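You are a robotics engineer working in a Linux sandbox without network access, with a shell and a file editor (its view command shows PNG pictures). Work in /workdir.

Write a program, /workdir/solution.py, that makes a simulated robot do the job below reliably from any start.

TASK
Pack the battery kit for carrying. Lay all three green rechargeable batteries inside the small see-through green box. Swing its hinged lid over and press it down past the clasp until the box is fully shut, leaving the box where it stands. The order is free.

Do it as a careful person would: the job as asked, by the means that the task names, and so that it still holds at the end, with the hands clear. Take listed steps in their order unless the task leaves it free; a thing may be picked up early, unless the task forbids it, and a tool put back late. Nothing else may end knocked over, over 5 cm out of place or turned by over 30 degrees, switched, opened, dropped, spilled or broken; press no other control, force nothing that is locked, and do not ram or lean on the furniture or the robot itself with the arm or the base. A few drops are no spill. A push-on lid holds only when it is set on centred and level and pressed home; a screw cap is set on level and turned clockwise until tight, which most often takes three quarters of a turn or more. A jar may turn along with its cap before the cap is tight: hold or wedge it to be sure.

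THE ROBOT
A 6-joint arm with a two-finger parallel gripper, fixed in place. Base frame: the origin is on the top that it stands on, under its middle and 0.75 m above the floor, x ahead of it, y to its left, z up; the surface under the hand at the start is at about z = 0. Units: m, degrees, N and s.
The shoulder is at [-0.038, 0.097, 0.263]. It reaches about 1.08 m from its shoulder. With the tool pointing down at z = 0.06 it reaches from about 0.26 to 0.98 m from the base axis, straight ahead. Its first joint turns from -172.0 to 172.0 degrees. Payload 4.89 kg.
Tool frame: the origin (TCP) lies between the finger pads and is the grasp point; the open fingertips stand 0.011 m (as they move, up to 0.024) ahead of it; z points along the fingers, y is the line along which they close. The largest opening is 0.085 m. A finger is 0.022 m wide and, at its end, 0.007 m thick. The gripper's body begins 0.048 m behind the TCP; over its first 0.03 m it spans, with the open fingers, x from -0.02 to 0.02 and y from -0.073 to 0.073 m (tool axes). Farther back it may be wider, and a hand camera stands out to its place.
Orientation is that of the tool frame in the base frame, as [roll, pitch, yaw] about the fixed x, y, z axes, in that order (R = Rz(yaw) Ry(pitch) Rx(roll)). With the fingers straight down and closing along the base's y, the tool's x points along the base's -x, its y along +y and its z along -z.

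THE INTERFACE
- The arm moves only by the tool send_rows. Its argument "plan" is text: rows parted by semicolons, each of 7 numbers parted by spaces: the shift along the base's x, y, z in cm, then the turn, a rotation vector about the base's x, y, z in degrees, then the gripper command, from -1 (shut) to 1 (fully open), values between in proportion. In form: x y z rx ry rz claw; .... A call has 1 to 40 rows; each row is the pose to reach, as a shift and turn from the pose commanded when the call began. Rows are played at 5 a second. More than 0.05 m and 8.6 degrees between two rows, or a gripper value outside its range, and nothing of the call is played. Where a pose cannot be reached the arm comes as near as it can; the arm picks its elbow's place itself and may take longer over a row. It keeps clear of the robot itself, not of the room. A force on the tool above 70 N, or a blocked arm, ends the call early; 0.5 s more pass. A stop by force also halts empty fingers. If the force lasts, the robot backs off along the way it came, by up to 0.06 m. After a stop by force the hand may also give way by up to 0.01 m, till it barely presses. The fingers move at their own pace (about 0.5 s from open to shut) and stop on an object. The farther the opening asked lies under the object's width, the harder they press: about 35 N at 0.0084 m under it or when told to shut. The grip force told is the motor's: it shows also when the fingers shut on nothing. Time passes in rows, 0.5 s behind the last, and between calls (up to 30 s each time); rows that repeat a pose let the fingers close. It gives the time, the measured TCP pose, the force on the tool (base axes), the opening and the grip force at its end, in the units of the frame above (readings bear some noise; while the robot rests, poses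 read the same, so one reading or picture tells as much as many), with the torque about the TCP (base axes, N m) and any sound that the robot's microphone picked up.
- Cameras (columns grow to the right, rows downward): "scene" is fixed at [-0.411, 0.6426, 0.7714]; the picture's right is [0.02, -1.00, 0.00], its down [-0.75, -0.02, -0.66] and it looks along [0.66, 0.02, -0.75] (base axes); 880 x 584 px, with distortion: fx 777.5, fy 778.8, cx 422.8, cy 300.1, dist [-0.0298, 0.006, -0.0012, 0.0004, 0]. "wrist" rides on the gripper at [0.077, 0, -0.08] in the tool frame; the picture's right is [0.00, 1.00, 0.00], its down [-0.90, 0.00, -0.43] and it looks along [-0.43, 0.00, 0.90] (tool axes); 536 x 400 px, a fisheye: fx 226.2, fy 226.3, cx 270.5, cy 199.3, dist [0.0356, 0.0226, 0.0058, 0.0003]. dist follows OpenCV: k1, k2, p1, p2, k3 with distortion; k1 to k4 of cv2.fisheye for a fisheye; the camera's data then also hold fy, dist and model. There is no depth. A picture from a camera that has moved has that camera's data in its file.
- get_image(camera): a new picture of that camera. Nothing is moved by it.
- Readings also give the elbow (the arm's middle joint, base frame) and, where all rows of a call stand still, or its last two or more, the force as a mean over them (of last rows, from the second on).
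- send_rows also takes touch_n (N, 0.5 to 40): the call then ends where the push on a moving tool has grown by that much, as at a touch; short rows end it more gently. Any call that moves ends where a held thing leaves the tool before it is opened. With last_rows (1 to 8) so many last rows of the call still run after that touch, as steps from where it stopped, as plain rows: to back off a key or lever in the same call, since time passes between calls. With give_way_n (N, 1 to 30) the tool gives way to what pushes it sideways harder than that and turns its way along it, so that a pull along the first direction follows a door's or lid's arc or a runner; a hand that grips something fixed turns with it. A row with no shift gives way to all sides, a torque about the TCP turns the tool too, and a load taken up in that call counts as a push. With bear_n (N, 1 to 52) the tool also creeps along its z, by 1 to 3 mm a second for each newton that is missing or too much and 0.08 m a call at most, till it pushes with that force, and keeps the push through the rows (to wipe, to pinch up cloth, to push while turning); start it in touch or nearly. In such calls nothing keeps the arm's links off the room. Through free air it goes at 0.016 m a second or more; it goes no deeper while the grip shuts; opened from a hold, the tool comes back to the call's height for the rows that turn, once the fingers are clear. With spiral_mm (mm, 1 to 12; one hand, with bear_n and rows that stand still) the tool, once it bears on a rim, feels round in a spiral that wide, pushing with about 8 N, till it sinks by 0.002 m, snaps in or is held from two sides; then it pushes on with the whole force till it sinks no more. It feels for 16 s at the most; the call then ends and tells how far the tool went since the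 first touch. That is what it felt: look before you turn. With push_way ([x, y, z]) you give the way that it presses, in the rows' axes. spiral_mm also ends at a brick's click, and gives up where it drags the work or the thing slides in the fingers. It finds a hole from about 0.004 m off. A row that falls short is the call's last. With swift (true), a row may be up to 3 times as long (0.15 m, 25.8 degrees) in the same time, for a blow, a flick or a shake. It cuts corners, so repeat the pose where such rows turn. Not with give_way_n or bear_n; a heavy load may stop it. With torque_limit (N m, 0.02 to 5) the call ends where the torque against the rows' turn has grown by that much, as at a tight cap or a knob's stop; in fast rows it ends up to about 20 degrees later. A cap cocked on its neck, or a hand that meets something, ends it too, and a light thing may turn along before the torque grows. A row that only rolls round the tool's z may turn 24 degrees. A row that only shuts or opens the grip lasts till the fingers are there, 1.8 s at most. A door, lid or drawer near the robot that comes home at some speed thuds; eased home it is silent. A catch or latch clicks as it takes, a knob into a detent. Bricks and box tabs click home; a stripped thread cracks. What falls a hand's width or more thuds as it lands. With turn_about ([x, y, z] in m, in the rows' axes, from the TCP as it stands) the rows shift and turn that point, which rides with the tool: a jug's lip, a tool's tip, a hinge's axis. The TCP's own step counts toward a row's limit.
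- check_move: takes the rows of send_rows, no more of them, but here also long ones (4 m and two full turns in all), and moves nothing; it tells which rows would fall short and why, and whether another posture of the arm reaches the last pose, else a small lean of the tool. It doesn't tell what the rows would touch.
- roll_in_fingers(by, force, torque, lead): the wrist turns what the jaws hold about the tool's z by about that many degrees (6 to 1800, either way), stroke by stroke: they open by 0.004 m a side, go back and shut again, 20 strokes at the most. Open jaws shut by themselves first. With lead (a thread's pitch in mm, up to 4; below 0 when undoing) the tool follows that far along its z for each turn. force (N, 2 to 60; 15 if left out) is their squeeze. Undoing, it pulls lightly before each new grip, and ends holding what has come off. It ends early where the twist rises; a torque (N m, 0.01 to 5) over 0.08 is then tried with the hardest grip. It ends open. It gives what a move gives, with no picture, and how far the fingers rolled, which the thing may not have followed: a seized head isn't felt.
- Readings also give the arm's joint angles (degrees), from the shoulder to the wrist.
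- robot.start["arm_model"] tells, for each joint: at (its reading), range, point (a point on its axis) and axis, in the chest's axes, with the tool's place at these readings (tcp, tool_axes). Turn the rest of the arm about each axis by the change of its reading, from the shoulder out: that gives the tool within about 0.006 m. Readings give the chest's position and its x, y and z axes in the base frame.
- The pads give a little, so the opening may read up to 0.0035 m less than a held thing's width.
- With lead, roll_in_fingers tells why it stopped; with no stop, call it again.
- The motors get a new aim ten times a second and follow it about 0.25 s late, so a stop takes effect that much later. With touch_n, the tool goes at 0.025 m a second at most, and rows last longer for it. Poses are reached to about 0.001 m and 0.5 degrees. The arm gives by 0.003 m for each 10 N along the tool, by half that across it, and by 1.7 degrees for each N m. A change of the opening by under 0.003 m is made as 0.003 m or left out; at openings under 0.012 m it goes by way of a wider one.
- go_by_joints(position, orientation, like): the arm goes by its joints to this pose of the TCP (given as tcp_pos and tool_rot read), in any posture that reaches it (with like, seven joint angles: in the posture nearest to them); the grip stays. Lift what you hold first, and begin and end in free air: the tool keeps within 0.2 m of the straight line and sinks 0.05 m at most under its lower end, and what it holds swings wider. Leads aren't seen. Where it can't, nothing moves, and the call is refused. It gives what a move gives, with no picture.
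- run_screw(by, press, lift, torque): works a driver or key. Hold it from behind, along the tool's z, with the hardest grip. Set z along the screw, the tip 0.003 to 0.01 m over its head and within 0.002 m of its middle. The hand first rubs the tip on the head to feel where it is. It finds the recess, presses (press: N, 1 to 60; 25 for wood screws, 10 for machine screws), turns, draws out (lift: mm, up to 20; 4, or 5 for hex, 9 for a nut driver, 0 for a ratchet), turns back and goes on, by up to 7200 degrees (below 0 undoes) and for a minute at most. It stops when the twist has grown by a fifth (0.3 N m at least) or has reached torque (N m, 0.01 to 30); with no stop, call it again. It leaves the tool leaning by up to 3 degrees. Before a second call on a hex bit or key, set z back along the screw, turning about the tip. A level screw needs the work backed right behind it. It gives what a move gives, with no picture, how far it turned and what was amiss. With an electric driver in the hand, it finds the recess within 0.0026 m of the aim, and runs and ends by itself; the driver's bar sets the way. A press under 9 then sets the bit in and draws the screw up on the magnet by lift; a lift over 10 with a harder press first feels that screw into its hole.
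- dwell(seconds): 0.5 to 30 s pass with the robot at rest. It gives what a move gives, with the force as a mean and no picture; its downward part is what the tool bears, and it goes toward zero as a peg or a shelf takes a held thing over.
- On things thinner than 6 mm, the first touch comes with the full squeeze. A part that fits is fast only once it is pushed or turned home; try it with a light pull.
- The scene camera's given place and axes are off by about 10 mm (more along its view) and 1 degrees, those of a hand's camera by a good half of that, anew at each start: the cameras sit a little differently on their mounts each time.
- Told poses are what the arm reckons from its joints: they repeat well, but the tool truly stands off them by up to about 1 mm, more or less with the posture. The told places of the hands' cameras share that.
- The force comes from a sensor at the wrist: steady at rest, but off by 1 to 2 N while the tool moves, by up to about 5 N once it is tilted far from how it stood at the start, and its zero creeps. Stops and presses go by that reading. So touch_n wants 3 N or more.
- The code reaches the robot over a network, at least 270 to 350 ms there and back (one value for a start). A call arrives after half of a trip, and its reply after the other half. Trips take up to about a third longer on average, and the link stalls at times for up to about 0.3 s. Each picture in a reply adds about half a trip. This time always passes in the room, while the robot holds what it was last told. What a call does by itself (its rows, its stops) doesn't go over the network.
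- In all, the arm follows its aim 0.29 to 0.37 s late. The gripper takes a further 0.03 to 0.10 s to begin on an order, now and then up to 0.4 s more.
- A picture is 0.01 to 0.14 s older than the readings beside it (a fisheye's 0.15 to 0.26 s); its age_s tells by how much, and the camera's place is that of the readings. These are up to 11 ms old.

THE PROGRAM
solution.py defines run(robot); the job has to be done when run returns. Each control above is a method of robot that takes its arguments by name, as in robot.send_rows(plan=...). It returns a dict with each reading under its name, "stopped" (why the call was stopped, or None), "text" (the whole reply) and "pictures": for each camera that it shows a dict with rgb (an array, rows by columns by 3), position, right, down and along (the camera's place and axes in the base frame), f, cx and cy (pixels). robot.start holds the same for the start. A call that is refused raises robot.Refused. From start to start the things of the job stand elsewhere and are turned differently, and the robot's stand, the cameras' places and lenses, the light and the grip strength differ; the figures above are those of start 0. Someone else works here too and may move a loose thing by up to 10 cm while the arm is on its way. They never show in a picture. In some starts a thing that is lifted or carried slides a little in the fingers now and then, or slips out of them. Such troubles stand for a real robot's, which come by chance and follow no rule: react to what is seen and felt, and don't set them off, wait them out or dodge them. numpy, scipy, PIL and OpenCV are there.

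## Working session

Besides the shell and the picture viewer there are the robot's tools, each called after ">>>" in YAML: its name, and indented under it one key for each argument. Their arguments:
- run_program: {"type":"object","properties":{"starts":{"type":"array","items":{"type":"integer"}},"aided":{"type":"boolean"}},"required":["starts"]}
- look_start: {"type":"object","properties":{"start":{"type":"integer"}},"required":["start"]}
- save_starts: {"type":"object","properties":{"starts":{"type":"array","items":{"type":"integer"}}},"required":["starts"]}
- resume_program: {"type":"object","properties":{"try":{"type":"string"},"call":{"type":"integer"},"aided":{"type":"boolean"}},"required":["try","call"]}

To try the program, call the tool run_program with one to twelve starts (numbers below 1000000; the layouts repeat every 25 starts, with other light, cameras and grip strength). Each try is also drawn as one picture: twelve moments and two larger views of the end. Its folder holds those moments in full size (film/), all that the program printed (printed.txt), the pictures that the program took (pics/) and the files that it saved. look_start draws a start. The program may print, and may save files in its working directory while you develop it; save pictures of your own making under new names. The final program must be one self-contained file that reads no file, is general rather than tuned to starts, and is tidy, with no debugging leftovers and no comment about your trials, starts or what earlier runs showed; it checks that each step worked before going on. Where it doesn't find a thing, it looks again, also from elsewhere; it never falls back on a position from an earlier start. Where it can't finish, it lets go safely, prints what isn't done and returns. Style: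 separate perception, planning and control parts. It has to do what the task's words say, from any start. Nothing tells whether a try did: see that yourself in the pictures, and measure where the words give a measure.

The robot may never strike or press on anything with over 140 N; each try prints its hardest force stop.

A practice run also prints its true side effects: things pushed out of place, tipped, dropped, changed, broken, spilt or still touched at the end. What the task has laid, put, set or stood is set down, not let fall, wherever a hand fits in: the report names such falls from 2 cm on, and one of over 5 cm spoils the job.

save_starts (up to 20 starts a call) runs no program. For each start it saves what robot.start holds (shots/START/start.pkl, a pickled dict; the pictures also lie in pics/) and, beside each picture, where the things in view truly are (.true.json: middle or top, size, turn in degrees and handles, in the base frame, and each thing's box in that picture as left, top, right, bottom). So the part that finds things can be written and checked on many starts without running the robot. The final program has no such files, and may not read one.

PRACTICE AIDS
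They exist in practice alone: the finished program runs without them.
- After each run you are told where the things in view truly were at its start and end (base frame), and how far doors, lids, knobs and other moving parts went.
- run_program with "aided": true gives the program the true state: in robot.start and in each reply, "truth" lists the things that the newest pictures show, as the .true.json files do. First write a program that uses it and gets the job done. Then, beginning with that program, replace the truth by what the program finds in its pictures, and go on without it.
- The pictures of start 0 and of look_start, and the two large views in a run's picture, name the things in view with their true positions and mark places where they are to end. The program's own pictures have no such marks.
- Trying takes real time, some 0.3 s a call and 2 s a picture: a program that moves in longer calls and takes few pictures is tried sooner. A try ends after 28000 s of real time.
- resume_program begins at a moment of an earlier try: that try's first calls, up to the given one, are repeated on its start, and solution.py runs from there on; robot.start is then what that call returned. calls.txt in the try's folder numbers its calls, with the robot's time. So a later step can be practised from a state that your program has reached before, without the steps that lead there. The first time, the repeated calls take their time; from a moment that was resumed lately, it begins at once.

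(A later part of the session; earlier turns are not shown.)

```bash
cd /workdir && cat parts/p2_perception.py
```

```text
# ======================================================================================
# Perception
# ======================================================================================

class View:
    """A picture, its camera's geometry and its colour features."""

    def __init__(self, picture, mount=np.zeros(6)):
        self.rgb = np.asarray(picture["rgb"])
        self.focal = np.array([picture["f"], picture.get("fy", picture["f"])], float)
        self.centre = np.array([picture["cx"], picture["cy"]], float)
        self.distortion = np.asarray(picture.get("dist", np.zeros(5)), float)
        self.on_hand = picture.get("model") == "fisheye"
        axes = np.column_stack([picture[name] for name in ("right", "down", "along")])
        self.told = Pose(np.asarray(picture["position"], float), Rotation.from_matrix(axes).as_matrix())
        self.remount(mount)

    def remount(self, mount):
        """Correct the camera's told pose by a shift and a rotation vector in its own axes."""
        self.camera = self.told @ Pose(mount[:3], Rotation.from_rotvec(mount[3:]).as_matrix())

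    def _lens(self, angle):
        """How far from the picture's centre, in focal lengths, a ray at this angle lands."""
        k = self.distortion
        if self.on_hand:
            s = angle * angle
            return angle * (1 + s * (k[0] + s * (k[1] + s * (k[2] + s * k[3]))))
        radius = np.tan(np.minimum(angle, 1.0))
        s = radius * radius
        return radius * (1 + s * (k[0] + s * (k[1] + s * k[4])))

    def project(self, points):
        seen = self.camera.local(points)
        aside = np.hypot(seen[..., 0], seen[..., 1]) + 1e-12
        scale = self._lens(np.arctan2(aside, seen[..., 2])) / aside
        return seen[..., :2] * scale[..., None] * self.focal + self.centre

    def on_plane(self, pixels, height=0.0):
        """Where the pixels' rays meet a level plane (far away if they never do)."""
        offset = (pixels - self.centre) / self.focal
        radius = np.linalg.norm(offset, axis=-1, keepdims=True) + 1e-12
        angles = np.linspace(0, 1.5 if self.on_hand else 1.0, 600)
        angle = np.interp(radius, self._lens(angles), angles)
        rays = np.concatenate([offset * np.sin(angle) / radius, np.cos(angle)], -1) @ self.camera.axes.T
        return self.camera.origin + rays * (height - self.camera.origin[2]) / np.minimum(rays[..., 2:], -0.01)

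    def vagueness(self, point):
        """How far an edge may seem to lie from its true place, at the distance of this point."""
        return (1.3 if self.on_hand else 2.2) * np.linalg.norm(point - self.camera.origin) / self.focal[0]

    def sample(self, image, points):
        """The image's values at a two-dimensional array of points; NaN outside the picture."""
        pixels = self.project(points).astype(np.float32)
        return cv2.remap(image, pixels, None, cv2.INTER_LINEAR, borderValue=(np.nan,) * 4)

    def masked(self, image):
        """The image with NaN wherever the hand or the lens's edge may be in the way."""
        image = image.astype(np.float32)
        if self.on_hand:
            down, aside = np.indices(image.shape[:2]) - self.centre[::-1, None, None]
            image[np.hypot(down, aside) > 250] = np.nan
            image[down > 18 + 0.4 * np.maximum(np.abs(aside) - 60, 0)] = np.nan
        return image

    @cached_property
    def chroma(self):
        """log(G / R) and log(B / G), which shadows hardly change."""
        logs = np.log(cv2.GaussianBlur(self.rgb.astype(np.float32), (0, 0), 0.7) + 6)
        return logs[..., 1] - logs[..., 0], logs[..., 2] - logs[..., 1]

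    @cached_property
    def raw_colours(self):
        """Greenness (near zero on wood and grey) and coolness (below zero on wood)."""
        green_red, blue_green = self.chroma
        not_blue, not_yellow = 0.15 - 2.5 * blue_green, 2 * (blue_green + 1.25)
        greenness = np.minimum.reduce([green_red - 0.33 * blue_green, not_blue, not_yellow])
        return np.dstack([np.maximum(greenness, -0.15), green_red + blue_green])

    @cached_property
    def colours(self):
        return self.masked(self.raw_colours)

    @cached_property
    def leafy(self):
        """One where the picture shows a strong yellowish green, as neither box nor label has it."""
        return ((self.raw_colours[..., 0] > 0.45) & (self.raw_colours[..., 1] < -0.03)).astype(np.float32)

    @cached_property
    def wood(self):
        """One where the picture shows bare table, zero where it shows something else."""
        green_red, blue_green = self.chroma
        like_wood = (np.abs(green_red - 0.3 * blue_green) < 0.14) & (green_red + blue_green < -0.1)
        return self.masked(cv2.medianBlur(like_wood.astype(np.uint8), 5))


# ---- The hand camera's mount, from the table's grain -----------------------------------

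def table_grain(view, grid):
    """The table's fine texture on a grid of its points, and where it is valid."""
    flat = view.sample(view.masked(np.log(view.rgb.mean(2) + 8)), grid)
    valid = np.isfinite(flat)
    flat = np.nan_to_num(flat)
    grain = cv2.GaussianBlur(flat, (0, 0), 1.0) - cv2.GaussianBlur(flat, (0, 0), 3.5)
    grain /= np.sqrt(cv2.GaussianBlur(grain * grain, (0, 0), 4)) + 0.004
    return grain, cv2.erode(valid.astype(np.uint8), np.ones((9, 9)))


def match_patch(patch, area):
    """The patch's offset from the area's middle and a matrix that weighs its errors, or None."""
    fit = cv2.matchTemplate(area, patch, cv2.TM_CCOEFF_NORMED)
    _, best, _, (x, y) = cv2.minMaxLoc(fit)
    if best < 0.4 or min(x, y) == 0 or max(x, y) == len(fit) - 1:
        return None
    peak = fit[y - 1:y + 2, x - 1:x + 2]
    slope = np.array([peak[1, 2] - peak[1, 0], peak[2, 1] - peak[0, 1]]) / 2
    skew = (peak[0, 2] + peak[2, 0] - peak[0, 0] - peak[2, 2]) / 4
    bend = np.array([[2 * best - peak[1, 2] - peak[1, 0], skew], [skew, 2 * best - peak[2, 1] - peak[0, 1]]])
    sharpness, directions = np.linalg.eigh(bend)
    if sharpness[0] < 0.005:
        return None
    offset = np.array([x, y]) - len(fit) // 2 + np.linalg.solve(bend, slope)
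    return offset, (directions * sharpness).T * best / 0.2


def match_grain(views, middle, reach):
    """For each pair of views: the pixels that show the same spots of table, with their weights."""
    size, half = 400, 16
    ticks = (np.arange(size) - size / 2) * MM
    grid = np.dstack([*np.meshgrid(middle[0] + ticks, middle[1] + ticks), np.zeros((size, size))])
    grains = [(view, *table_grain(view, grid)) for view in views]
    wide, pairs = half + reach, []
    for (one, grain, valid), (other, other_grain, other_valid) in itertools.combinations(grains, 2):
        shared = cv2.erode(valid & other_valid, np.ones((2 * half, 2 * half)))
        spots = []
        for y, x in itertools.product(range(wide, size - wide, half), repeat=2):
            match = shared[y, x] and match_patch(grain[y - half:y + half + 1, x - half:x + half + 1],
                                                 other_grain[y - wide:y + wide + 1, x - wide:x + wide + 1])
            if match:
                spots.append((grid[y, x], grid[y, x] + np.append(match[0], 0) * MM, match[1]))
        if spots:
            here, there, weights = map(np.array, zip(*spots))
            pairs.append((one, other, one.project(here), other.project(there), weights))
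    return pairs


def calibrate_mount(views, middle):
    """The correction of the hand camera's mount that makes the views agree on the table, or None."""
    mount, likely = np.zeros(6), np.array([6 * MM] * 3 + [0.6 * DEG] * 3)
    height = np.mean([view.told.origin[2] for view in views])

    def misfits(trial):
        for view in views:
            view.remount(trial)
        scale = height / np.mean([view.camera.origin[2] for view in views]) / MM
        apart = [np.einsum("nij,nj->ni", weights, (one.on_plane(here) - other.on_plane(there))[:, :2])
                 for one, other, here, there, weights in pairs]
        return np.concatenate([scale * part.ravel() for part in apart] + [0.1 * trial / likely])

    for reach, tolerance in ((18, 1.0), (4, 0.4), (2, 0.3)):
        for view in views:
            view.remount(mount)
        pairs = match_grain(views, middle, reach)
        mount = least_squares(misfits, mount, loss="cauchy", f_scale=tolerance, x_scale=likely).x
    agreeing = np.sum(np.abs(misfits(mount)[:-6]) < 0.4) / 2
    return mount if agreeing > 60 and np.all(np.abs(mount) < 5 * likely) else None


# ---- Fitting outlines to pictures -------------------------------------------------------

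@dataclass
class Probes:
    """Pairs of points in a thing's frame; the inner one should show more of the weighted colours."""
    inner: np.ndarray
    outer: np.ndarray
    weights: np.ndarray

    def votes(self, view, origins, axes, colours=None):
        """A vote from -1 to 1 for each pose and probe; NaN where the probe is not seen."""
        points = np.vstack([self.inner, self.outer]) @ axes.transpose(0, 2, 1) + origins[:, None]
        inner, outer = np.split(view.sample(view.colours if colours is None else colours, points), 2, axis=1)
        return np.tanh(np.sum((inner - outer) * self.weights, -1))


@dataclass
class Fit:
    pose: Pose
    quality: float  # the mean vote of the probes that are seen
    seen: float  # the share of the probes that are seen

    @property
    def merit(self):
        return self.quality * self.seen / (self.seen + 0.2)


@dataclass
class Shape:
    """What is fitted: a thing that stands level, at some place and heading."""
    outline: Callable  # (eye, gap) -> the probes for a camera at that place of the thing's frame
    size: float  # from its middle to its ends
    possible: Callable = None  # (origins, axes) -> which of these poses it can have

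    def best_of(self, views, pose, offsets, gap):
        """The best fit among some (x, y, heading) offsets from a pose."""
        origins = pose.world(offsets * [1, 1, 0])
        axes = pose.axes @ turn("z", offsets[:, 2])
        votes = np.hstack([
            self.outline(pose.local(view.camera.origin), max(gap, view.vagueness(pose.origin)))
            .votes(view, origins, axes) for view in views])
        seen = np.isfinite(votes)
        sums = np.nansum(votes, 1)
        if self.possible:
            sums = np.where(self.possible(origins, axes), sums, -votes.shape[1])
        best = np.argmax(sums / (seen.sum(1) + 0.2 * votes.shape[1]))
        return Fit(Pose(origins[best], axes[best]), sums[best] / max(seen[best].sum(), 1), seen[best].mean())

    def refine(self, views, pose, step):
        """Home in on the best pose nearby, in ever smaller steps."""
        offsets = lattice(*[np.arange(-2, 3)] * 3) * [1, 1, 1 / self.size]
        while True:
            fit = self.best_of(views, pose, offsets * step, 1.5 * step)
            if step < 0.4 * MM:
                return fit
            pose, step = fit.pose, step / 2

    def search(self, views, pivot, offsets, step):
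        """Try all headings round a pivot, with these offsets each, and refine the three best peaks."""
        rough = [self.best_of(views, Pose.level(pivot, heading), offsets, 1.5 * step)
                 for heading in np.arange(0, 360, 15) * DEG]
        peaks = [fit for index, fit in enumerate(rough)
                 if fit.merit >= max(rough[index - 1].merit, rough[(index + 1) % len(rough)].merit)]
        peaks.sort(key=lambda fit: -fit.merit)
        return max((self.refine(views, fit.pose, step / 2) for fit in peaks[:3]), key=lambda fit: fit.merit)


# ---- Batteries --------------------------------------------------------------------------

def battery_skin(eye, along, aside):
    """Points on the side of a battery that faces the eye, given along and across its axis."""
    facing = unit(eye * [0, 1, 1])
    spots = lattice(along, aside)
    rise = np.sqrt(np.maximum(BATTERY_RADIUS ** 2 - spots[:, 1:] ** 2, 0))
    return spots[:, :1] * [1, 0, 0] + spots[:, 1:] * np.cross(facing, [1, 0, 0]) + rise * facing


def battery_outline(eye, gap, with_sides=True):
    """Probes across the edges of a battery's label."""
    gap = min(gap, 3 * MM)
    sides, band = np.array([-1, 1]), np.linspace(-4, 4, 5) * MM
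    within, beyond = sides * (BATTERY_RADIUS - gap), sides * (BATTERY_RADIUS + gap)
    sleeve = np.linspace(SLEEVE[0] + 3 * MM, SLEEVE[1] - 3 * MM, 6)
    label = np.array([-20, -12, -4, 12, 15, 18, 21]) * MM
    green, cool = (3.0, 0.0), (0.0, 3.5)
    groups = [((SLEEVE - sides * gap, band), (SLEEVE + sides * gap, band), green),
              ((12 * MM, band), (8.3 * MM, band), cool)]  # the white end against the orange ring
    if with_sides:
        groups += [((sleeve, within), (sleeve, beyond), green),
                   ((label, within), (label, beyond), cool),
                   ((-31 * MM, band), (16 * MM, band), green)]  # the white end is the least green
    inner = [battery_skin(eye, *group[0]) for group in groups]
    outer = [battery_skin(eye, *group[1]) for group in groups]
    weights = np.repeat([group[2] for group in groups], [len(part) for part in inner], axis=0)
    return Probes(np.vstack(inner), np.vstack(outer), weights)


def has_label_colours(view, battery):
    """Whether a bluish green sleeve and a white end show at this pose, with no leaves around."""
    def mean_of(image, along, aside):
        skin = battery_skin(battery.local(view.camera.origin), np.multiply(along, MM), np.multiply(aside, MM))
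        return np.nan_to_num(view.sample(image, battery.world(skin)[None])[0]).mean(0)

    sleeve = mean_of(view.raw_colours, range(-22, 5, 3), range(-3, 4))
    end = mean_of(view.raw_colours, range(12, 23, 2), range(-3, 4))
    leaves = mean_of(view.leafy, range(-40, 41, 4), [-24, -20, -16, -12, 12, 16, 20, 24])
    return sleeve[0] > 0.25 and sleeve[1] > -0.07 and end[0] < 0.5 * sleeve[0] and end[1] > -0.3 and leaves < 0.06


def battery_shape(box):
    """A battery that may lie in the box or beside it, but not through its walls."""
    def possible(origins, axes):
        along = np.linspace(-1, 1, 5)[:, None] * (BATTERY_LENGTH / 2 - BATTERY_RADIUS)
        places = np.abs(box.pose.local(origins[:, None] + along * axes[:, None, :, 0])[..., :2])
        room = BATTERY_RADIUS - 2 * MM
        return np.all(places < BOX_INNER_HALF - room, (1, 2)) | np.all(np.any(places > BOX_HALF + room / 2, 2), 1)

    return Shape(battery_outline, BATTERY_LENGTH / 2, possible if box else None)


def green_spots(view):
    """The places that stand out from their surroundings as a sleeve does, the greenest first."""
    greenness, coolness = cv2.split(cv2.GaussianBlur(view.raw_colours, (0, 0), 1.5))
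    contrast = cv2.morphologyEx(greenness, cv2.MORPH_TOPHAT, np.ones((25, 25)))
    rows, columns = np.nonzero((contrast > 0.27) & (coolness > -0.1) & np.isfinite(view.colours[..., 0]))
    order = np.argsort(-(contrast + coolness)[rows, columns])
    spots = view.on_plane(np.column_stack([columns, rows])[order], 1.5 * BATTERY_RADIUS)
    return spots[np.linalg.norm(spots, axis=1) < WORK_RADIUS]


def find_batteries(view, box=None):
    """The poses of the batteries that a view shows, the clearest first."""
    seeds, found = green_spots(view), []
    offsets = lattice(np.arange(-3, 22, 3), np.arange(-6, 7, 2), 0) * MM
    for _ in range(50):
        if not len(seeds):
            break
        inside = box is not None and box.covers(seeds[0])
        pivot = np.append(seeds[0, :2], BATTERY_RADIUS + (BOX_FLOOR if inside else 0))
        fit = battery_shape(box).search([view], pivot, offsets, 2.5 * MM)
        used = np.linalg.norm(seeds - seeds[0], axis=1) < 9 * MM
        if fit.quality > (0.35 if inside else 0.45) and fit.seen > 0.6 and has_label_colours(view, fit.pose):
            found.append(fit)
            used |= np.all(np.abs(fit.pose.local(seeds)[:, :2]) < [30 * MM, 9 * MM], axis=1)
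        seeds = seeds[~used]
    return distinct([fit.pose for fit in sorted(found, key=lambda fit: -fit.quality)])


def distinct(batteries):
    """The batteries without those that overlap an earlier one."""
    kept = []
    for battery in batteries:
        axis = battery_axis(battery, BATTERY_RADIUS)[:, None]
        if all(level_distance(axis, battery_axis(other, BATTERY_RADIUS)).min() > 1.4 * BATTERY_RADIUS for other in kept):
            kept.append(battery)
    return kept


def battery_in_hand(view, tool, expected):
    """The held battery, which may have slid or swung between the pads, or None; in the tool's frame."""
    slides, swings = lattice(np.arange(-24, 24.1, 0.5) * MM, np.arange(-60, 61, 2) * DEG).T
    axes = turn("y", swings) @ expected.axes
    origins = expected.origin + axes[:, :, 0] * slides[:, None]
    probes = battery_outline((tool @ expected).local(view.camera.origin), 1.2 * MM, with_sides=False)
    votes = np.nan_to_num(probes.votes(view, tool.world(origins), tool.axes @ axes, view.raw_colours)).mean(1)
    best = np.argmax(votes - 0.1 * np.abs(swings))
    return Pose(origins[best], axes[best]) if votes[best] > 0.45 else None


# ---- The box ----------------------------------------------------------------------------

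def tray_corners(rim, base):
    """The corners of a tray with the box's rounded footprint, given the heights of its rim and base."""
    angles = np.linspace(0, np.pi / 2, 3)
    arc = BOX_HALF - BOX_CORNER + BOX_CORNER * np.column_stack([np.cos(angles), np.sin(angles)])
    rings = [(lattice([-1, 1], [-1, 1])[:, None] * (arc - inset)).reshape(-1, 2) for inset in (0, BOX_TAPER)]
    return np.vstack([np.column_stack([ring, np.full(len(ring), height)]) for ring, height in zip(rings, (rim, base))])


def box_shape(lid_angle):
    """The box with its lid at this angle, probed across its silhouette."""
    solids = (tray_corners(BOX_RIM, 0), swung(tray_corners(BOX_RIM, BOX_RIM + LID_DEPTH), lid_angle))

    def outline(eye, gap):
        side = unit(np.cross(eye, [0.3, 1.0, 0.0]))
        screen = np.column_stack([side, np.cross(unit(eye), side)])
        flatten = lambda points: ((points - eye) @ screen / ((eye - points) @ unit(eye))[:, None]).astype(np.float32)
        hulls = [solid[cv2.convexHull(flatten(solid), returnPoints=False).ravel()] for solid in solids]
        inner, outer = [], []
        for hull, other in zip(hulls, hulls[::-1]):
            closed = np.vstack([hull, hull[:1]])
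            edges = np.diff(closed, axis=0)
            run = np.append(0, np.cumsum(np.linalg.norm(np.cross(edges, unit(eye)), axis=1)))
            stops = np.arange(0, run[-1], max(gap, 4 * MM))
            points = np.column_stack([np.interp(stops, run, axis) for axis in closed.T])
            outward = unit(np.cross(edges[np.searchsorted(run, stops, "right") - 1], points - eye))
            outward *= np.sign(np.sum(outward * (points - hull.mean(0)), axis=1, keepdims=True))
            cover = flatten(other)
            free = np.array([cv2.pointPolygonTest(cover, spot, False) < 0
                             for spot in flatten(points + gap * outward).tolist()])
            inner.append((points - gap * outward)[free])
            outer.append((points + gap * outward)[free])
        return Probes(np.vstack(inner), np.vstack(outer), np.array([6.0, 0.0]))

    return Shape(outline, BOX_HALF[1])


def green_patches(view):
    """The middles of the see-through green patches that are about as large as the box."""
    greenness = cv2.GaussianBlur(view.raw_colours[..., 0], (0, 0), 1.5)
    backdrop = cv2.morphologyEx(greenness, cv2.MORPH_OPEN, np.ones((15, 15)))
    tinted = np.isfinite(view.colours[..., 0]) & (greenness > np.median(backdrop) + 0.13)
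    count, labels = cv2.connectedComponents(cv2.morphologyEx(tinted.astype(np.uint8), cv2.MORPH_CLOSE, np.ones((5, 5))))
    sizes = np.bincount(labels.ravel())
    middles = []
    for label in sorted(range(1, count), key=lambda label: -sizes[label])[:6]:
        pixels = np.column_stack(np.nonzero(labels == label)[::-1])
        rim = view.on_plane(cv2.convexHull(pixels.astype(np.int32))[:, 0], BOX_RIM)
        middle = view.on_plane(pixels.mean(0), BOX_RIM) * [1, 1, 0]
        sized = 0.002 < cv2.contourArea(rim[:, :2].astype(np.float32)) < 0.08
        if sized and np.linalg.norm(middle) < WORK_RADIUS and view.leafy[labels == label].mean() < 0.1:
            middles.append(middle)
    return middles


def shows_box(fit):
    return fit.quality > 0.55 and fit.seen > 0.3


def find_box(views, lid_angles=(LID_OPEN,)):
    """The box, wherever the first view shows it, fitted to all the views; or None."""
    offsets = lattice(np.arange(-40, 81, 8), np.arange(-48, 49, 8), 0) * MM
    trials = [(box_shape(angle).search(views, middle, offsets, 6 * MM), angle)
              for middle in green_patches(views[0]) for angle in lid_angles]
    fit, angle = max(trials, key=lambda trial: trial[0].merit, default=(None, None))
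    return Box(fit.pose, angle) if fit and shows_box(fit) else None


def track_box(view, box):
    """The box, if it still stands about where it stood, with its lid's angle checked; or None."""
    def trial_with(angle):
        return box_shape(angle).refine([view], box.pose, 3 * MM), angle

    known = trial_with(box.lid_angle)
    best = max(map(trial_with, np.linspace(0, LID_OPEN, 24)), key=lambda trial: trial[0].merit)
    fit, angle = best if best[0].quality > known[0].quality + 0.1 else known
    return Box(fit.pose, angle) if shows_box(fit) else None


def box_has_moved(view, box):
    """Whether a close view shows the box too far from its place to work on it."""
    fit = box_shape(box.lid_angle).refine([view], box.pose, 3 * MM)
    return fit.quality < 0.4 or bool(np.any(np.abs(box.pose.local(fit.pose.origin)[:2]) > [7 * MM, 4.5 * MM]))


# ---- Free space -------------------------------------------------------------------------

def crowding(views, points):
    """For each point: 0 if some view sees bare table through it, 1 if none does, 0.5 if none shows it."""
    wood = np.array([view.sample(view.wood, points[None])[0] for view in views])
    return 1 - np.nan_to_num(np.fmax.reduce(wood), nan=0.5)


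def is_open_table(views, point):
    """Whether the views show mostly bare table for a hand's breadth round a point."""
    ticks = np.linspace(-0.14, 0.14, 11)
    return crowding(views, point * [1, 1, 0] + lattice(ticks, ticks, 0)).mean() < 0.25
```

```bash
cd /workdir && cat parts/p3_planning.py
```

```text
# ======================================================================================
# Planning
# ======================================================================================

TRAVEL_HEIGHT = 0.16  # of the TCP; the fingers then pass over everything on the table
FULL_OPENING = 85 * MM
GROUND_GAP = 1.8 * MM  # under the fingertips as they take a battery
RELEASE_OPENING = 2 * BATTERY_RADIUS + 3 * MM  # inside the box
MOST_PITCH_IN_BOX = 12 * DEG  # a battery taken with more pitch is laid down and taken afresh


class Kinematics:
    """The arm's reach, from the model that comes with the start."""

    def __init__(self, start):
        model = start["arm_model"]
        chest = Pose(np.array(start["chest position"]), np.array(start["chest axes"]).T)
        real = np.linalg.norm(model["axis"], axis=1) > 0
        self.points = chest.world(model["point"])[real]
        self.axes = unit(np.array(model["axis"])[real] @ chest.axes.T)
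        self.home_joints = np.radians(model["at"])[real]
        self.home = tool_pose(start)
        self.wrist = self.home.local(self.points[-2]) * [0, 0, 1]  # in the tool's frame
        margins = np.array([3, 3, 15, 5, 5, 5])
        low, high = np.array(model["range"])[real].T
        self.limits = np.radians([low + margins, high - np.minimum(margins, 5)])

    def forward(self, joints):
        pose = self.home
        turns = Rotation.from_rotvec(self.axes * (joints - self.home_joints)[:, None]).as_matrix()
        for point, rotation in zip(self.points[::-1], turns[::-1]):
            pose = Pose(point - rotation @ point, rotation) @ pose
        return pose

    def joints_for(self, pose):
        """The joint angles for a tool pose in the start's posture, or None if it is out of reach."""
        def misfit(joints):
            reached = self.forward(joints)
            return np.append(reached.origin - pose.origin, 0.2 * (reached.axes - pose.axes))

        sweep = wrap(bearing(pose.origin - self.points[0]) - bearing(self.home.origin - self.points[0]))
        seed = self.home_joints.copy()
        seed[0] += sweep
        seed[-1] += sweep - (pose.heading - self.home.heading)
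        joints = least_squares(misfit, seed, method="lm", max_nfev=200).x
        joints[[0, -1]] = wrap(joints[[0, -1]])
        within = np.all((self.limits[0] < joints) & (joints < self.limits[1]))
        return joints if within and np.linalg.norm(misfit(joints)) < MM else None

    def reaches(self, *poses):
        return all(self.joints_for(pose) is not None for pose in poses)


def tool_pose(reading):
    return Pose(np.array(reading["tcp_pos"], float),
                Rotation.from_euler("xyz", reading["tool_rot"], degrees=True).as_matrix())


def straight_path(start, goal, step):
    """Poses on the straight line from start to goal, at most a step and 7 degrees apart."""
    swing = Rotation.from_matrix(goal.axes @ start.axes.T).as_rotvec()
    shift = goal.origin - start.origin
    count = int(max(np.linalg.norm(shift) / step, np.linalg.norm(swing) / (7 * DEG))) + 1
    return [Pose(start.origin + share * shift, Rotation.from_rotvec(share * swing).as_matrix() @ start.axes)
            for share in np.arange(1, count + 1) / count]


def swinging_path(start, goal, spin, kinematics):
    """Poses that swing the wrist round the first joint; the tool turns the way that is nearest to spin."""
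    pivot, wrist = kinematics.points[0], kinematics.wrist
    first, last = start.world(wrist) - pivot, goal.world(wrist) - pivot
    sweep = wrap(bearing(last) - bearing(first))
    stretch = turn("z", -sweep) @ last - first
    spin += wrap(goal.heading - start.heading - spin)
    lean = Rotation.from_matrix(turn("z", -spin) @ goal.axes @ start.axes.T).as_rotvec()

    def pose_at(share):
        axes = turn("z", share * spin) @ Rotation.from_rotvec(share * lean).as_matrix() @ start.axes
        pose = Pose(pivot + turn("z", share * sweep) @ (first + share * stretch) - axes @ wrist, axes)
        return pose.at_height((1 - share) * start.origin[2] + share * goal.origin[2])

    track = [pose_at(share).origin for share in np.linspace(0, 1, 11)]
    length = 10 * np.linalg.norm(np.diff(track, axis=0), axis=1).max()
    count = int(max(length / 0.04, (abs(spin) + np.linalg.norm(lean)) / (7.5 * DEG))) + 1
    return [pose_at(share) for share in np.arange(1, count + 1) / count]


def rising_path(start, height, kinematics):
    """Poses that back out along the fingers, slowly at first; straight up where the reach is short."""
    clear = start.backed_to(np.clip(0.055, start.origin[2], height))
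    top = start.backed_to(height)
    if not kinematics.reaches(top):
        top = clear.at_height(height)
    return straight_path(start, clear, 7 * MM) + straight_path(clear, top, 0.03)


# ---- Where to look from -----------------------------------------------------------------

def eased(point, distance):
    """The point, moved that far towards where the arm has the most freedom."""
    easy = 0.6 * turn("z", bearing(point) / 2)[:, 0]
    return point + distance * unit(easy - point * [1, 1, 0])


def calibration_poses(point):
    """Poses round a point that differ in heading and height, the highest first."""
    poses = []
    for twist, height, ahead in ((0, 0.25, -0.02), (70, 0.24, 0.05), (0, 0.15, -0.02), (-70, 0.18, 0.03)):
        pose = Pose.downward([*point[:2], height], bearing(point) + np.pi + twist * DEG)
        poses.append(pose.moved(ahead * pose.axes[:, 0]))
    return poses


def survey_pose(point, twist=0.0):
    """A pose that shows a point's surroundings, keeping the hand on the robot's side of it."""
    radius = np.hypot(*point[:2])
    lean = np.interp(radius, [0.4, 0.6, 0.95, WORK_RADIUS], [0, 15, 15, 35]) * DEG
    upright = Pose.downward([*point[:2], TRAVEL_HEIGHT + 0.01], bearing(point) + np.pi + twist)
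    return upright.moved(0.25 * np.tan(lean) * upright.axes[:, 0]).turned("y", -lean)


def survey_poses(point):
    """Poses to look at a point from, the best first."""
    return [survey_pose(eased(point, distance), twist)
            for distance in (0.0, 0.08, 0.16) for twist in (0.0, 50 * DEG)]


def table_tour(middle):
    """Points whose surveys cover the table round a point, the nearest first."""
    points = [radius * turn("z", bearing(middle) + angle)[:, 0]
              for radius in (0.42, 0.66, 0.9) for angle in np.arange(-3, 4) * 0.2 / radius]
    return sorted(points, key=lambda point: level_distance(point, middle))


def box_view_pose(box, heading, aside=0.0):
    """A pose with the camera over the box's middle, from where the lid shows as well."""
    pose = Pose.downward(box.pose.world([-0.01, aside, TRAVEL_HEIGHT - 0.01]), heading)
    return pose.moved(-0.077 * pose.axes[:, 0])


# ---- The room that the hand needs -------------------------------------------------------

def fingertip(opening):
    """How far the fingertips stand ahead of the TCP; they swing back as they open."""
    link = 57 * MM
    return 23.7 * MM - link + np.sqrt(link ** 2 - (opening / 2 - 7 * MM) ** 2)


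def hand_blocks(opening):
    """Rows of (least x, most x, half width in y, most z) in the tool's frame, from the pads up."""
    side, tip = opening / 2 / MM, fingertip(opening) / MM
    return MM * np.array([[-11, 11, side + 7.5, tip],
                          [-11, 11, side + 12.5, tip - 6.5],
                          [-11, 11, side + 15, tip - 14],
                          [-20, 20, side + 25, tip - 35],
                          [-15, 15, side + 34, tip - 41],
                          [-15, 15, side + 44, tip - 54],
                          [-20, 20, 73, -48],
                          [-56, 42, 45, -78],
                          [55, 102, 45, -78]])


def hand_corners(opening):
    """The blocks' leading corners in the tool's frame, four to a block."""
    return np.vstack([lattice([back, front], [-half, half], ahead) for back, front, half, ahead in hand_blocks(opening)])


def obstacle_balls(box, batteries=()):
    """Rows of (x, y, z, radius) that cover the box, its lid and some batteries."""
    def ring(half):
        spots = lattice(np.linspace(-1, 1, 15), np.linspace(-1, 1, 21))
        return spots[np.abs(spots).max(1) == 1] * half

    walls = [np.column_stack([spots, np.full(len(spots), height)])
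             for spots in (ring(BOX_HALF), ring(BOX_INNER_HALF)) for height in np.linspace(BOX_FLOOR, BOX_RIM, 4)]
    lid = lattice(*(np.linspace(-half, half, 15) for half in BOX_HALF), [BOX_RIM, BOX_RIM + LID_DEPTH])
    clasp = lattice(BOX_HALF[0] + MM, np.linspace(-20, 20, 9) * MM, BOX_RIM - 8 * MM)
    shell = box.pose.world(np.vstack(walls + [swung(np.vstack([lid, clasp]), box.lid_angle)]))
    parts = [(shell, 0.0)] + [(battery_axis(battery, 4 * MM), BATTERY_RADIUS) for battery in batteries]
    return np.vstack([np.column_stack([points, np.full(len(points), radius)]) for points, radius in parts])


def clearance(tool, opening, balls):
    """The least distance between the obstacles and the hand as it comes to this pose along its fingers."""
    x, y, z = tool.local(balls[:, :3]).T[..., None]
    back, front, half, ahead = hand_blocks(opening).T
    gaps = np.maximum([np.maximum(back - x, x - front), np.abs(y) - half, z - ahead], 0)
    return np.min(np.linalg.norm(gaps, axis=0) - balls[:, 3:])


# ---- Grasps -----------------------------------------------------------------------------

@dataclass
class Grasp:
    tool: Pose
    opening: float  # on the way in
    width: float  # of the battery between the pads
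    cost: float

    @property
    def hover(self):
        return self.tool.backed_to(TRAVEL_HEIGHT)


def grasp_pose(battery, twist, pitch, roll, offset, width, opening):
    """The tool pose that meets the battery low on the pads, their lowest corner just clear of the ground.

    None if the battery would then lie at the pads' very edge.
    """
    axes = Pose.downward(battery.origin, battery.heading + twist).turned("x", roll).turned("y", pitch).axes
    across = np.clip(-15 * MM * pitch, -7 * MM, 7 * MM)
    tips = hand_corners(opening)[:4, :2] - [across, 0]
    dip = -np.min(tips @ axes[2, :2])
    depth = (BATTERY_RADIUS - GROUND_GAP - dip) / -axes[2, 2]
    contact = np.array([across, 0, fingertip(width) - depth])
    return Pose(battery.world([offset, 0, 0]) - axes @ contact, axes) if depth > 1.5 * MM else None


def grasp_choices(battery):
    """Ways to take a battery, across its middle or by its ends, the plainest first."""
    pitches = np.array([0, -5, 5, -10, 10, -20, 20, -28, 28, -36, 36, -44, 44]) * DEG
    rolls = np.array([0, -5, 5, -10, 10]) * DEG
    offsets = np.array([0, -4, 4, -8, 8, -13, 13]) * MM
    across = itertools.product([0, np.pi], pitches, rolls, offsets, [2 * BATTERY_RADIUS], [10 * MM, 6 * MM])
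    by_ends = itertools.product([-np.pi / 2, np.pi / 2], pitches, [0], [0], [BATTERY_LENGTH], [9 * MM])
    twist, pitch, roll, offset, width, play = np.array([*across, *by_ends]).T
    costs = (0.03 * np.abs(pitch) / DEG + 1.5 * (np.abs(pitch) > MOST_PITCH_IN_BOX) + (roll / (10 * DEG)) ** 2
             + (offset / (14 * MM)) ** 2 + 0.4 * (play < 8 * MM) + 2.0 * (width == BATTERY_LENGTH)
             + 0.15 * (1 + np.cos(battery.heading + twist - bearing(battery.origin))))
    for i in np.argsort(costs, kind="stable"):
        tool = grasp_pose(battery, twist[i], pitch[i], roll[i], offset[i], width[i], width[i] + play[i])
        if tool:
            yield Grasp(tool, width[i] + play[i], width[i], costs[i])


def clear_grasps(battery, balls, views, blocked):
    """The grasps that keep clear of the obstacles and are unlike the blocked ones, the best first."""
    waiting = []
    for grasp in grasp_choices(battery):
        while waiting and waiting[0].cost <= grasp.cost:
            yield waiting.pop(0)
        hand = hand_corners(grasp.opening)
        corners, room = grasp.tool.world(hand), clearance(grasp.tool, grasp.opening, balls)
        tried = any(np.linalg.norm(corners - other.world(hand), axis=1).mean() < 12 * MM for other in blocked)
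        if room > 1.5 * MM and corners[12:, 2].min() > 20 * MM and not tried:
            cost = grasp.cost + 0.5 * max(6 - room / MM, 0) + 3 * crowding(views, corners[4:]).mean()
            waiting = sorted(waiting + [replace(grasp, cost=cost)], key=lambda other: other.cost)
    yield from waiting


def plan_grasp(battery, balls, views, blocked, reaches):
    """The best clear grasp that the arm reaches, or None."""
    refused = []
    for grasp in clear_grasps(battery, balls, views, blocked):
        if not any(np.allclose(grasp.tool.axes, axes) for axes in refused):
            if reaches(grasp.hover, grasp.tool.moved(-5 * MM * UP)):
                return grasp
            refused.append(grasp.tool.axes)
    return None


def swing_in_hand(held):
    """The angle by which a held battery is tipped between the pads."""
    return np.arcsin(held.axes[2, 0] * np.sign(held.axes[0, 0]))


def carrying_pose(point, heading, held):
    """The tool pose that has the held battery lie level at a point."""
    axes = Pose.downward(point, heading).turned("y", np.clip(swing_in_hand(held), -45 * DEG, 45 * DEG)).axes
    return Pose(point - axes @ held.origin, axes)


def plan_resting_pose(tool, held, box, taken, views, reaches):
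    """A tool pose that lays the held battery on bare table, away from the box and the taken places; or None."""
    ticks = np.arange(-0.3, 0.31, 0.03)
    spots = tool.origin * [1, 1, 0] + lattice(ticks, ticks, BATTERY_RADIUS)
    radii = np.hypot(spots[:, 0], spots[:, 1])
    spots = spots[(radii > 0.42) & (radii < 0.85) & (level_distance(spots, box.pose.origin) > 0.16)]
    patch = lattice(*[np.linspace(-0.06, 0.06, 7)] * 2, 8 * MM)
    costs = np.array([10 * crowding(views, spot + patch).mean() + level_distance(spot, tool.origin)
                      + sum(level_distance(spot, place) < 0.09 for place in taken) for spot in spots])
    balls, choices = obstacle_balls(box), []
    for index, twist in itertools.product(np.argsort(costs)[:30], np.array([0, 60, -60, 120, -120, 180]) * DEG):
        pose = carrying_pose(spots[index], tool.heading + twist, held)
        crowded = crowding(views, pose.world(hand_corners(BATTERY_LENGTH))).mean()
        choices.append((costs[index] + 3 * crowded + 0.05 * abs(twist), pose))
    for _, pose in sorted(choices, key=lambda choice: choice[0]):
        if clearance(pose, FULL_OPENING, balls) > 0.01 and reaches(pose.backed_to(TRAVEL_HEIGHT), pose):
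            return pose
    return None


# ---- Work in the box --------------------------------------------------------------------
# The batteries lie side by side across the box; places are given along the hinge (its y).

def spacings(box, inside, places):
    """How far each place lies from the nearest battery, and how many lie on either side of it."""
    spans = np.array([box.pose.local(battery_axis(battery, BATTERY_RADIUS))[:, 1] for battery in inside])
    above = np.sum(spans.mean(1) > places[:, None], axis=1)
    return np.abs(spans.ravel() - places[:, None]).min(1), len(inside) - above, above


def lies_across(box, battery):
    return abs(np.sin(battery.heading - box.pose.heading)) < np.sin(40 * DEG)


def farthest_push(count, reach):
    """How far something that reaches so far aside can push a row of batteries towards a wall."""
    return BOX_INNER_HALF[1] - 2 * BATTERY_RADIUS * count - reach


def plan_berth(box, inside):
    """Where the next battery goes in and where it is then laid; None if there is no room.

    The fingers need room on both sides, so the second battery pushes the first to the wall
    and leaves the other half of the box to the third.
    """
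    if not inside:
        return 18 * MM, 18 * MM
    reach = 22 * MM  # from a held battery's axis to the outside of a finger
    places = np.arange(-19.5, 19.6, 0.5) * MM
    spacing, below, above = spacings(box, inside, places)
    fits = (places <= farthest_push(above, reach)) & (-places <= farthest_push(below, reach))
    merit = np.where(fits, np.minimum(spacing, 33 * MM) - 0.1 * np.abs(places), 0)
    best = np.argmax(merit)
    if merit[best] < 19 * MM:
        return None
    if len(inside) + 1 == BATTERY_COUNT:
        return places[best], places[best]
    if not lies_across(box, inside[0]):
        return None
    return places[best], farthest_push(1, reach) * (1 if above[best] else -1)


def plan_sweep(box, inside):
    """Places for the shut fingers that push the batteries to the end walls, the way in first."""
    reach = 15 * MM
    places = np.arange(-28, 29) * MM
    spacing, below, above = spacings(box, inside, places)
    best = np.argmax(np.minimum(spacing, 22 * MM) - 0.05 * np.abs(places))
    stops = [side * farthest_push(count, reach) for side, count in ((1, above[best]), (-1, below[best])) if count]
    return [places[best]] + stops


def lid_path(box, heading):
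    """Tool poses that bring the shut fingers behind the lid and swing it down to just above the clasp."""
    angles = np.arange(min(95 * DEG, box.lid_angle + 20 * DEG), 14 * DEG, -2.5 * DEG)
    contact = HINGE + [66 * MM, 0, 6.5 * MM]
    arc = [swung(contact, angle) + [-11 * MM, 0, 23.5 * MM] for angle in angles]
    behind = [[x, 0, 0.1] for x in np.arange(-0.097, -0.064, 0.004)] if box.lid_angle > 75 * DEG else []
    return [Pose.downward(box.pose.world(point), heading) for point in behind + arc]
```

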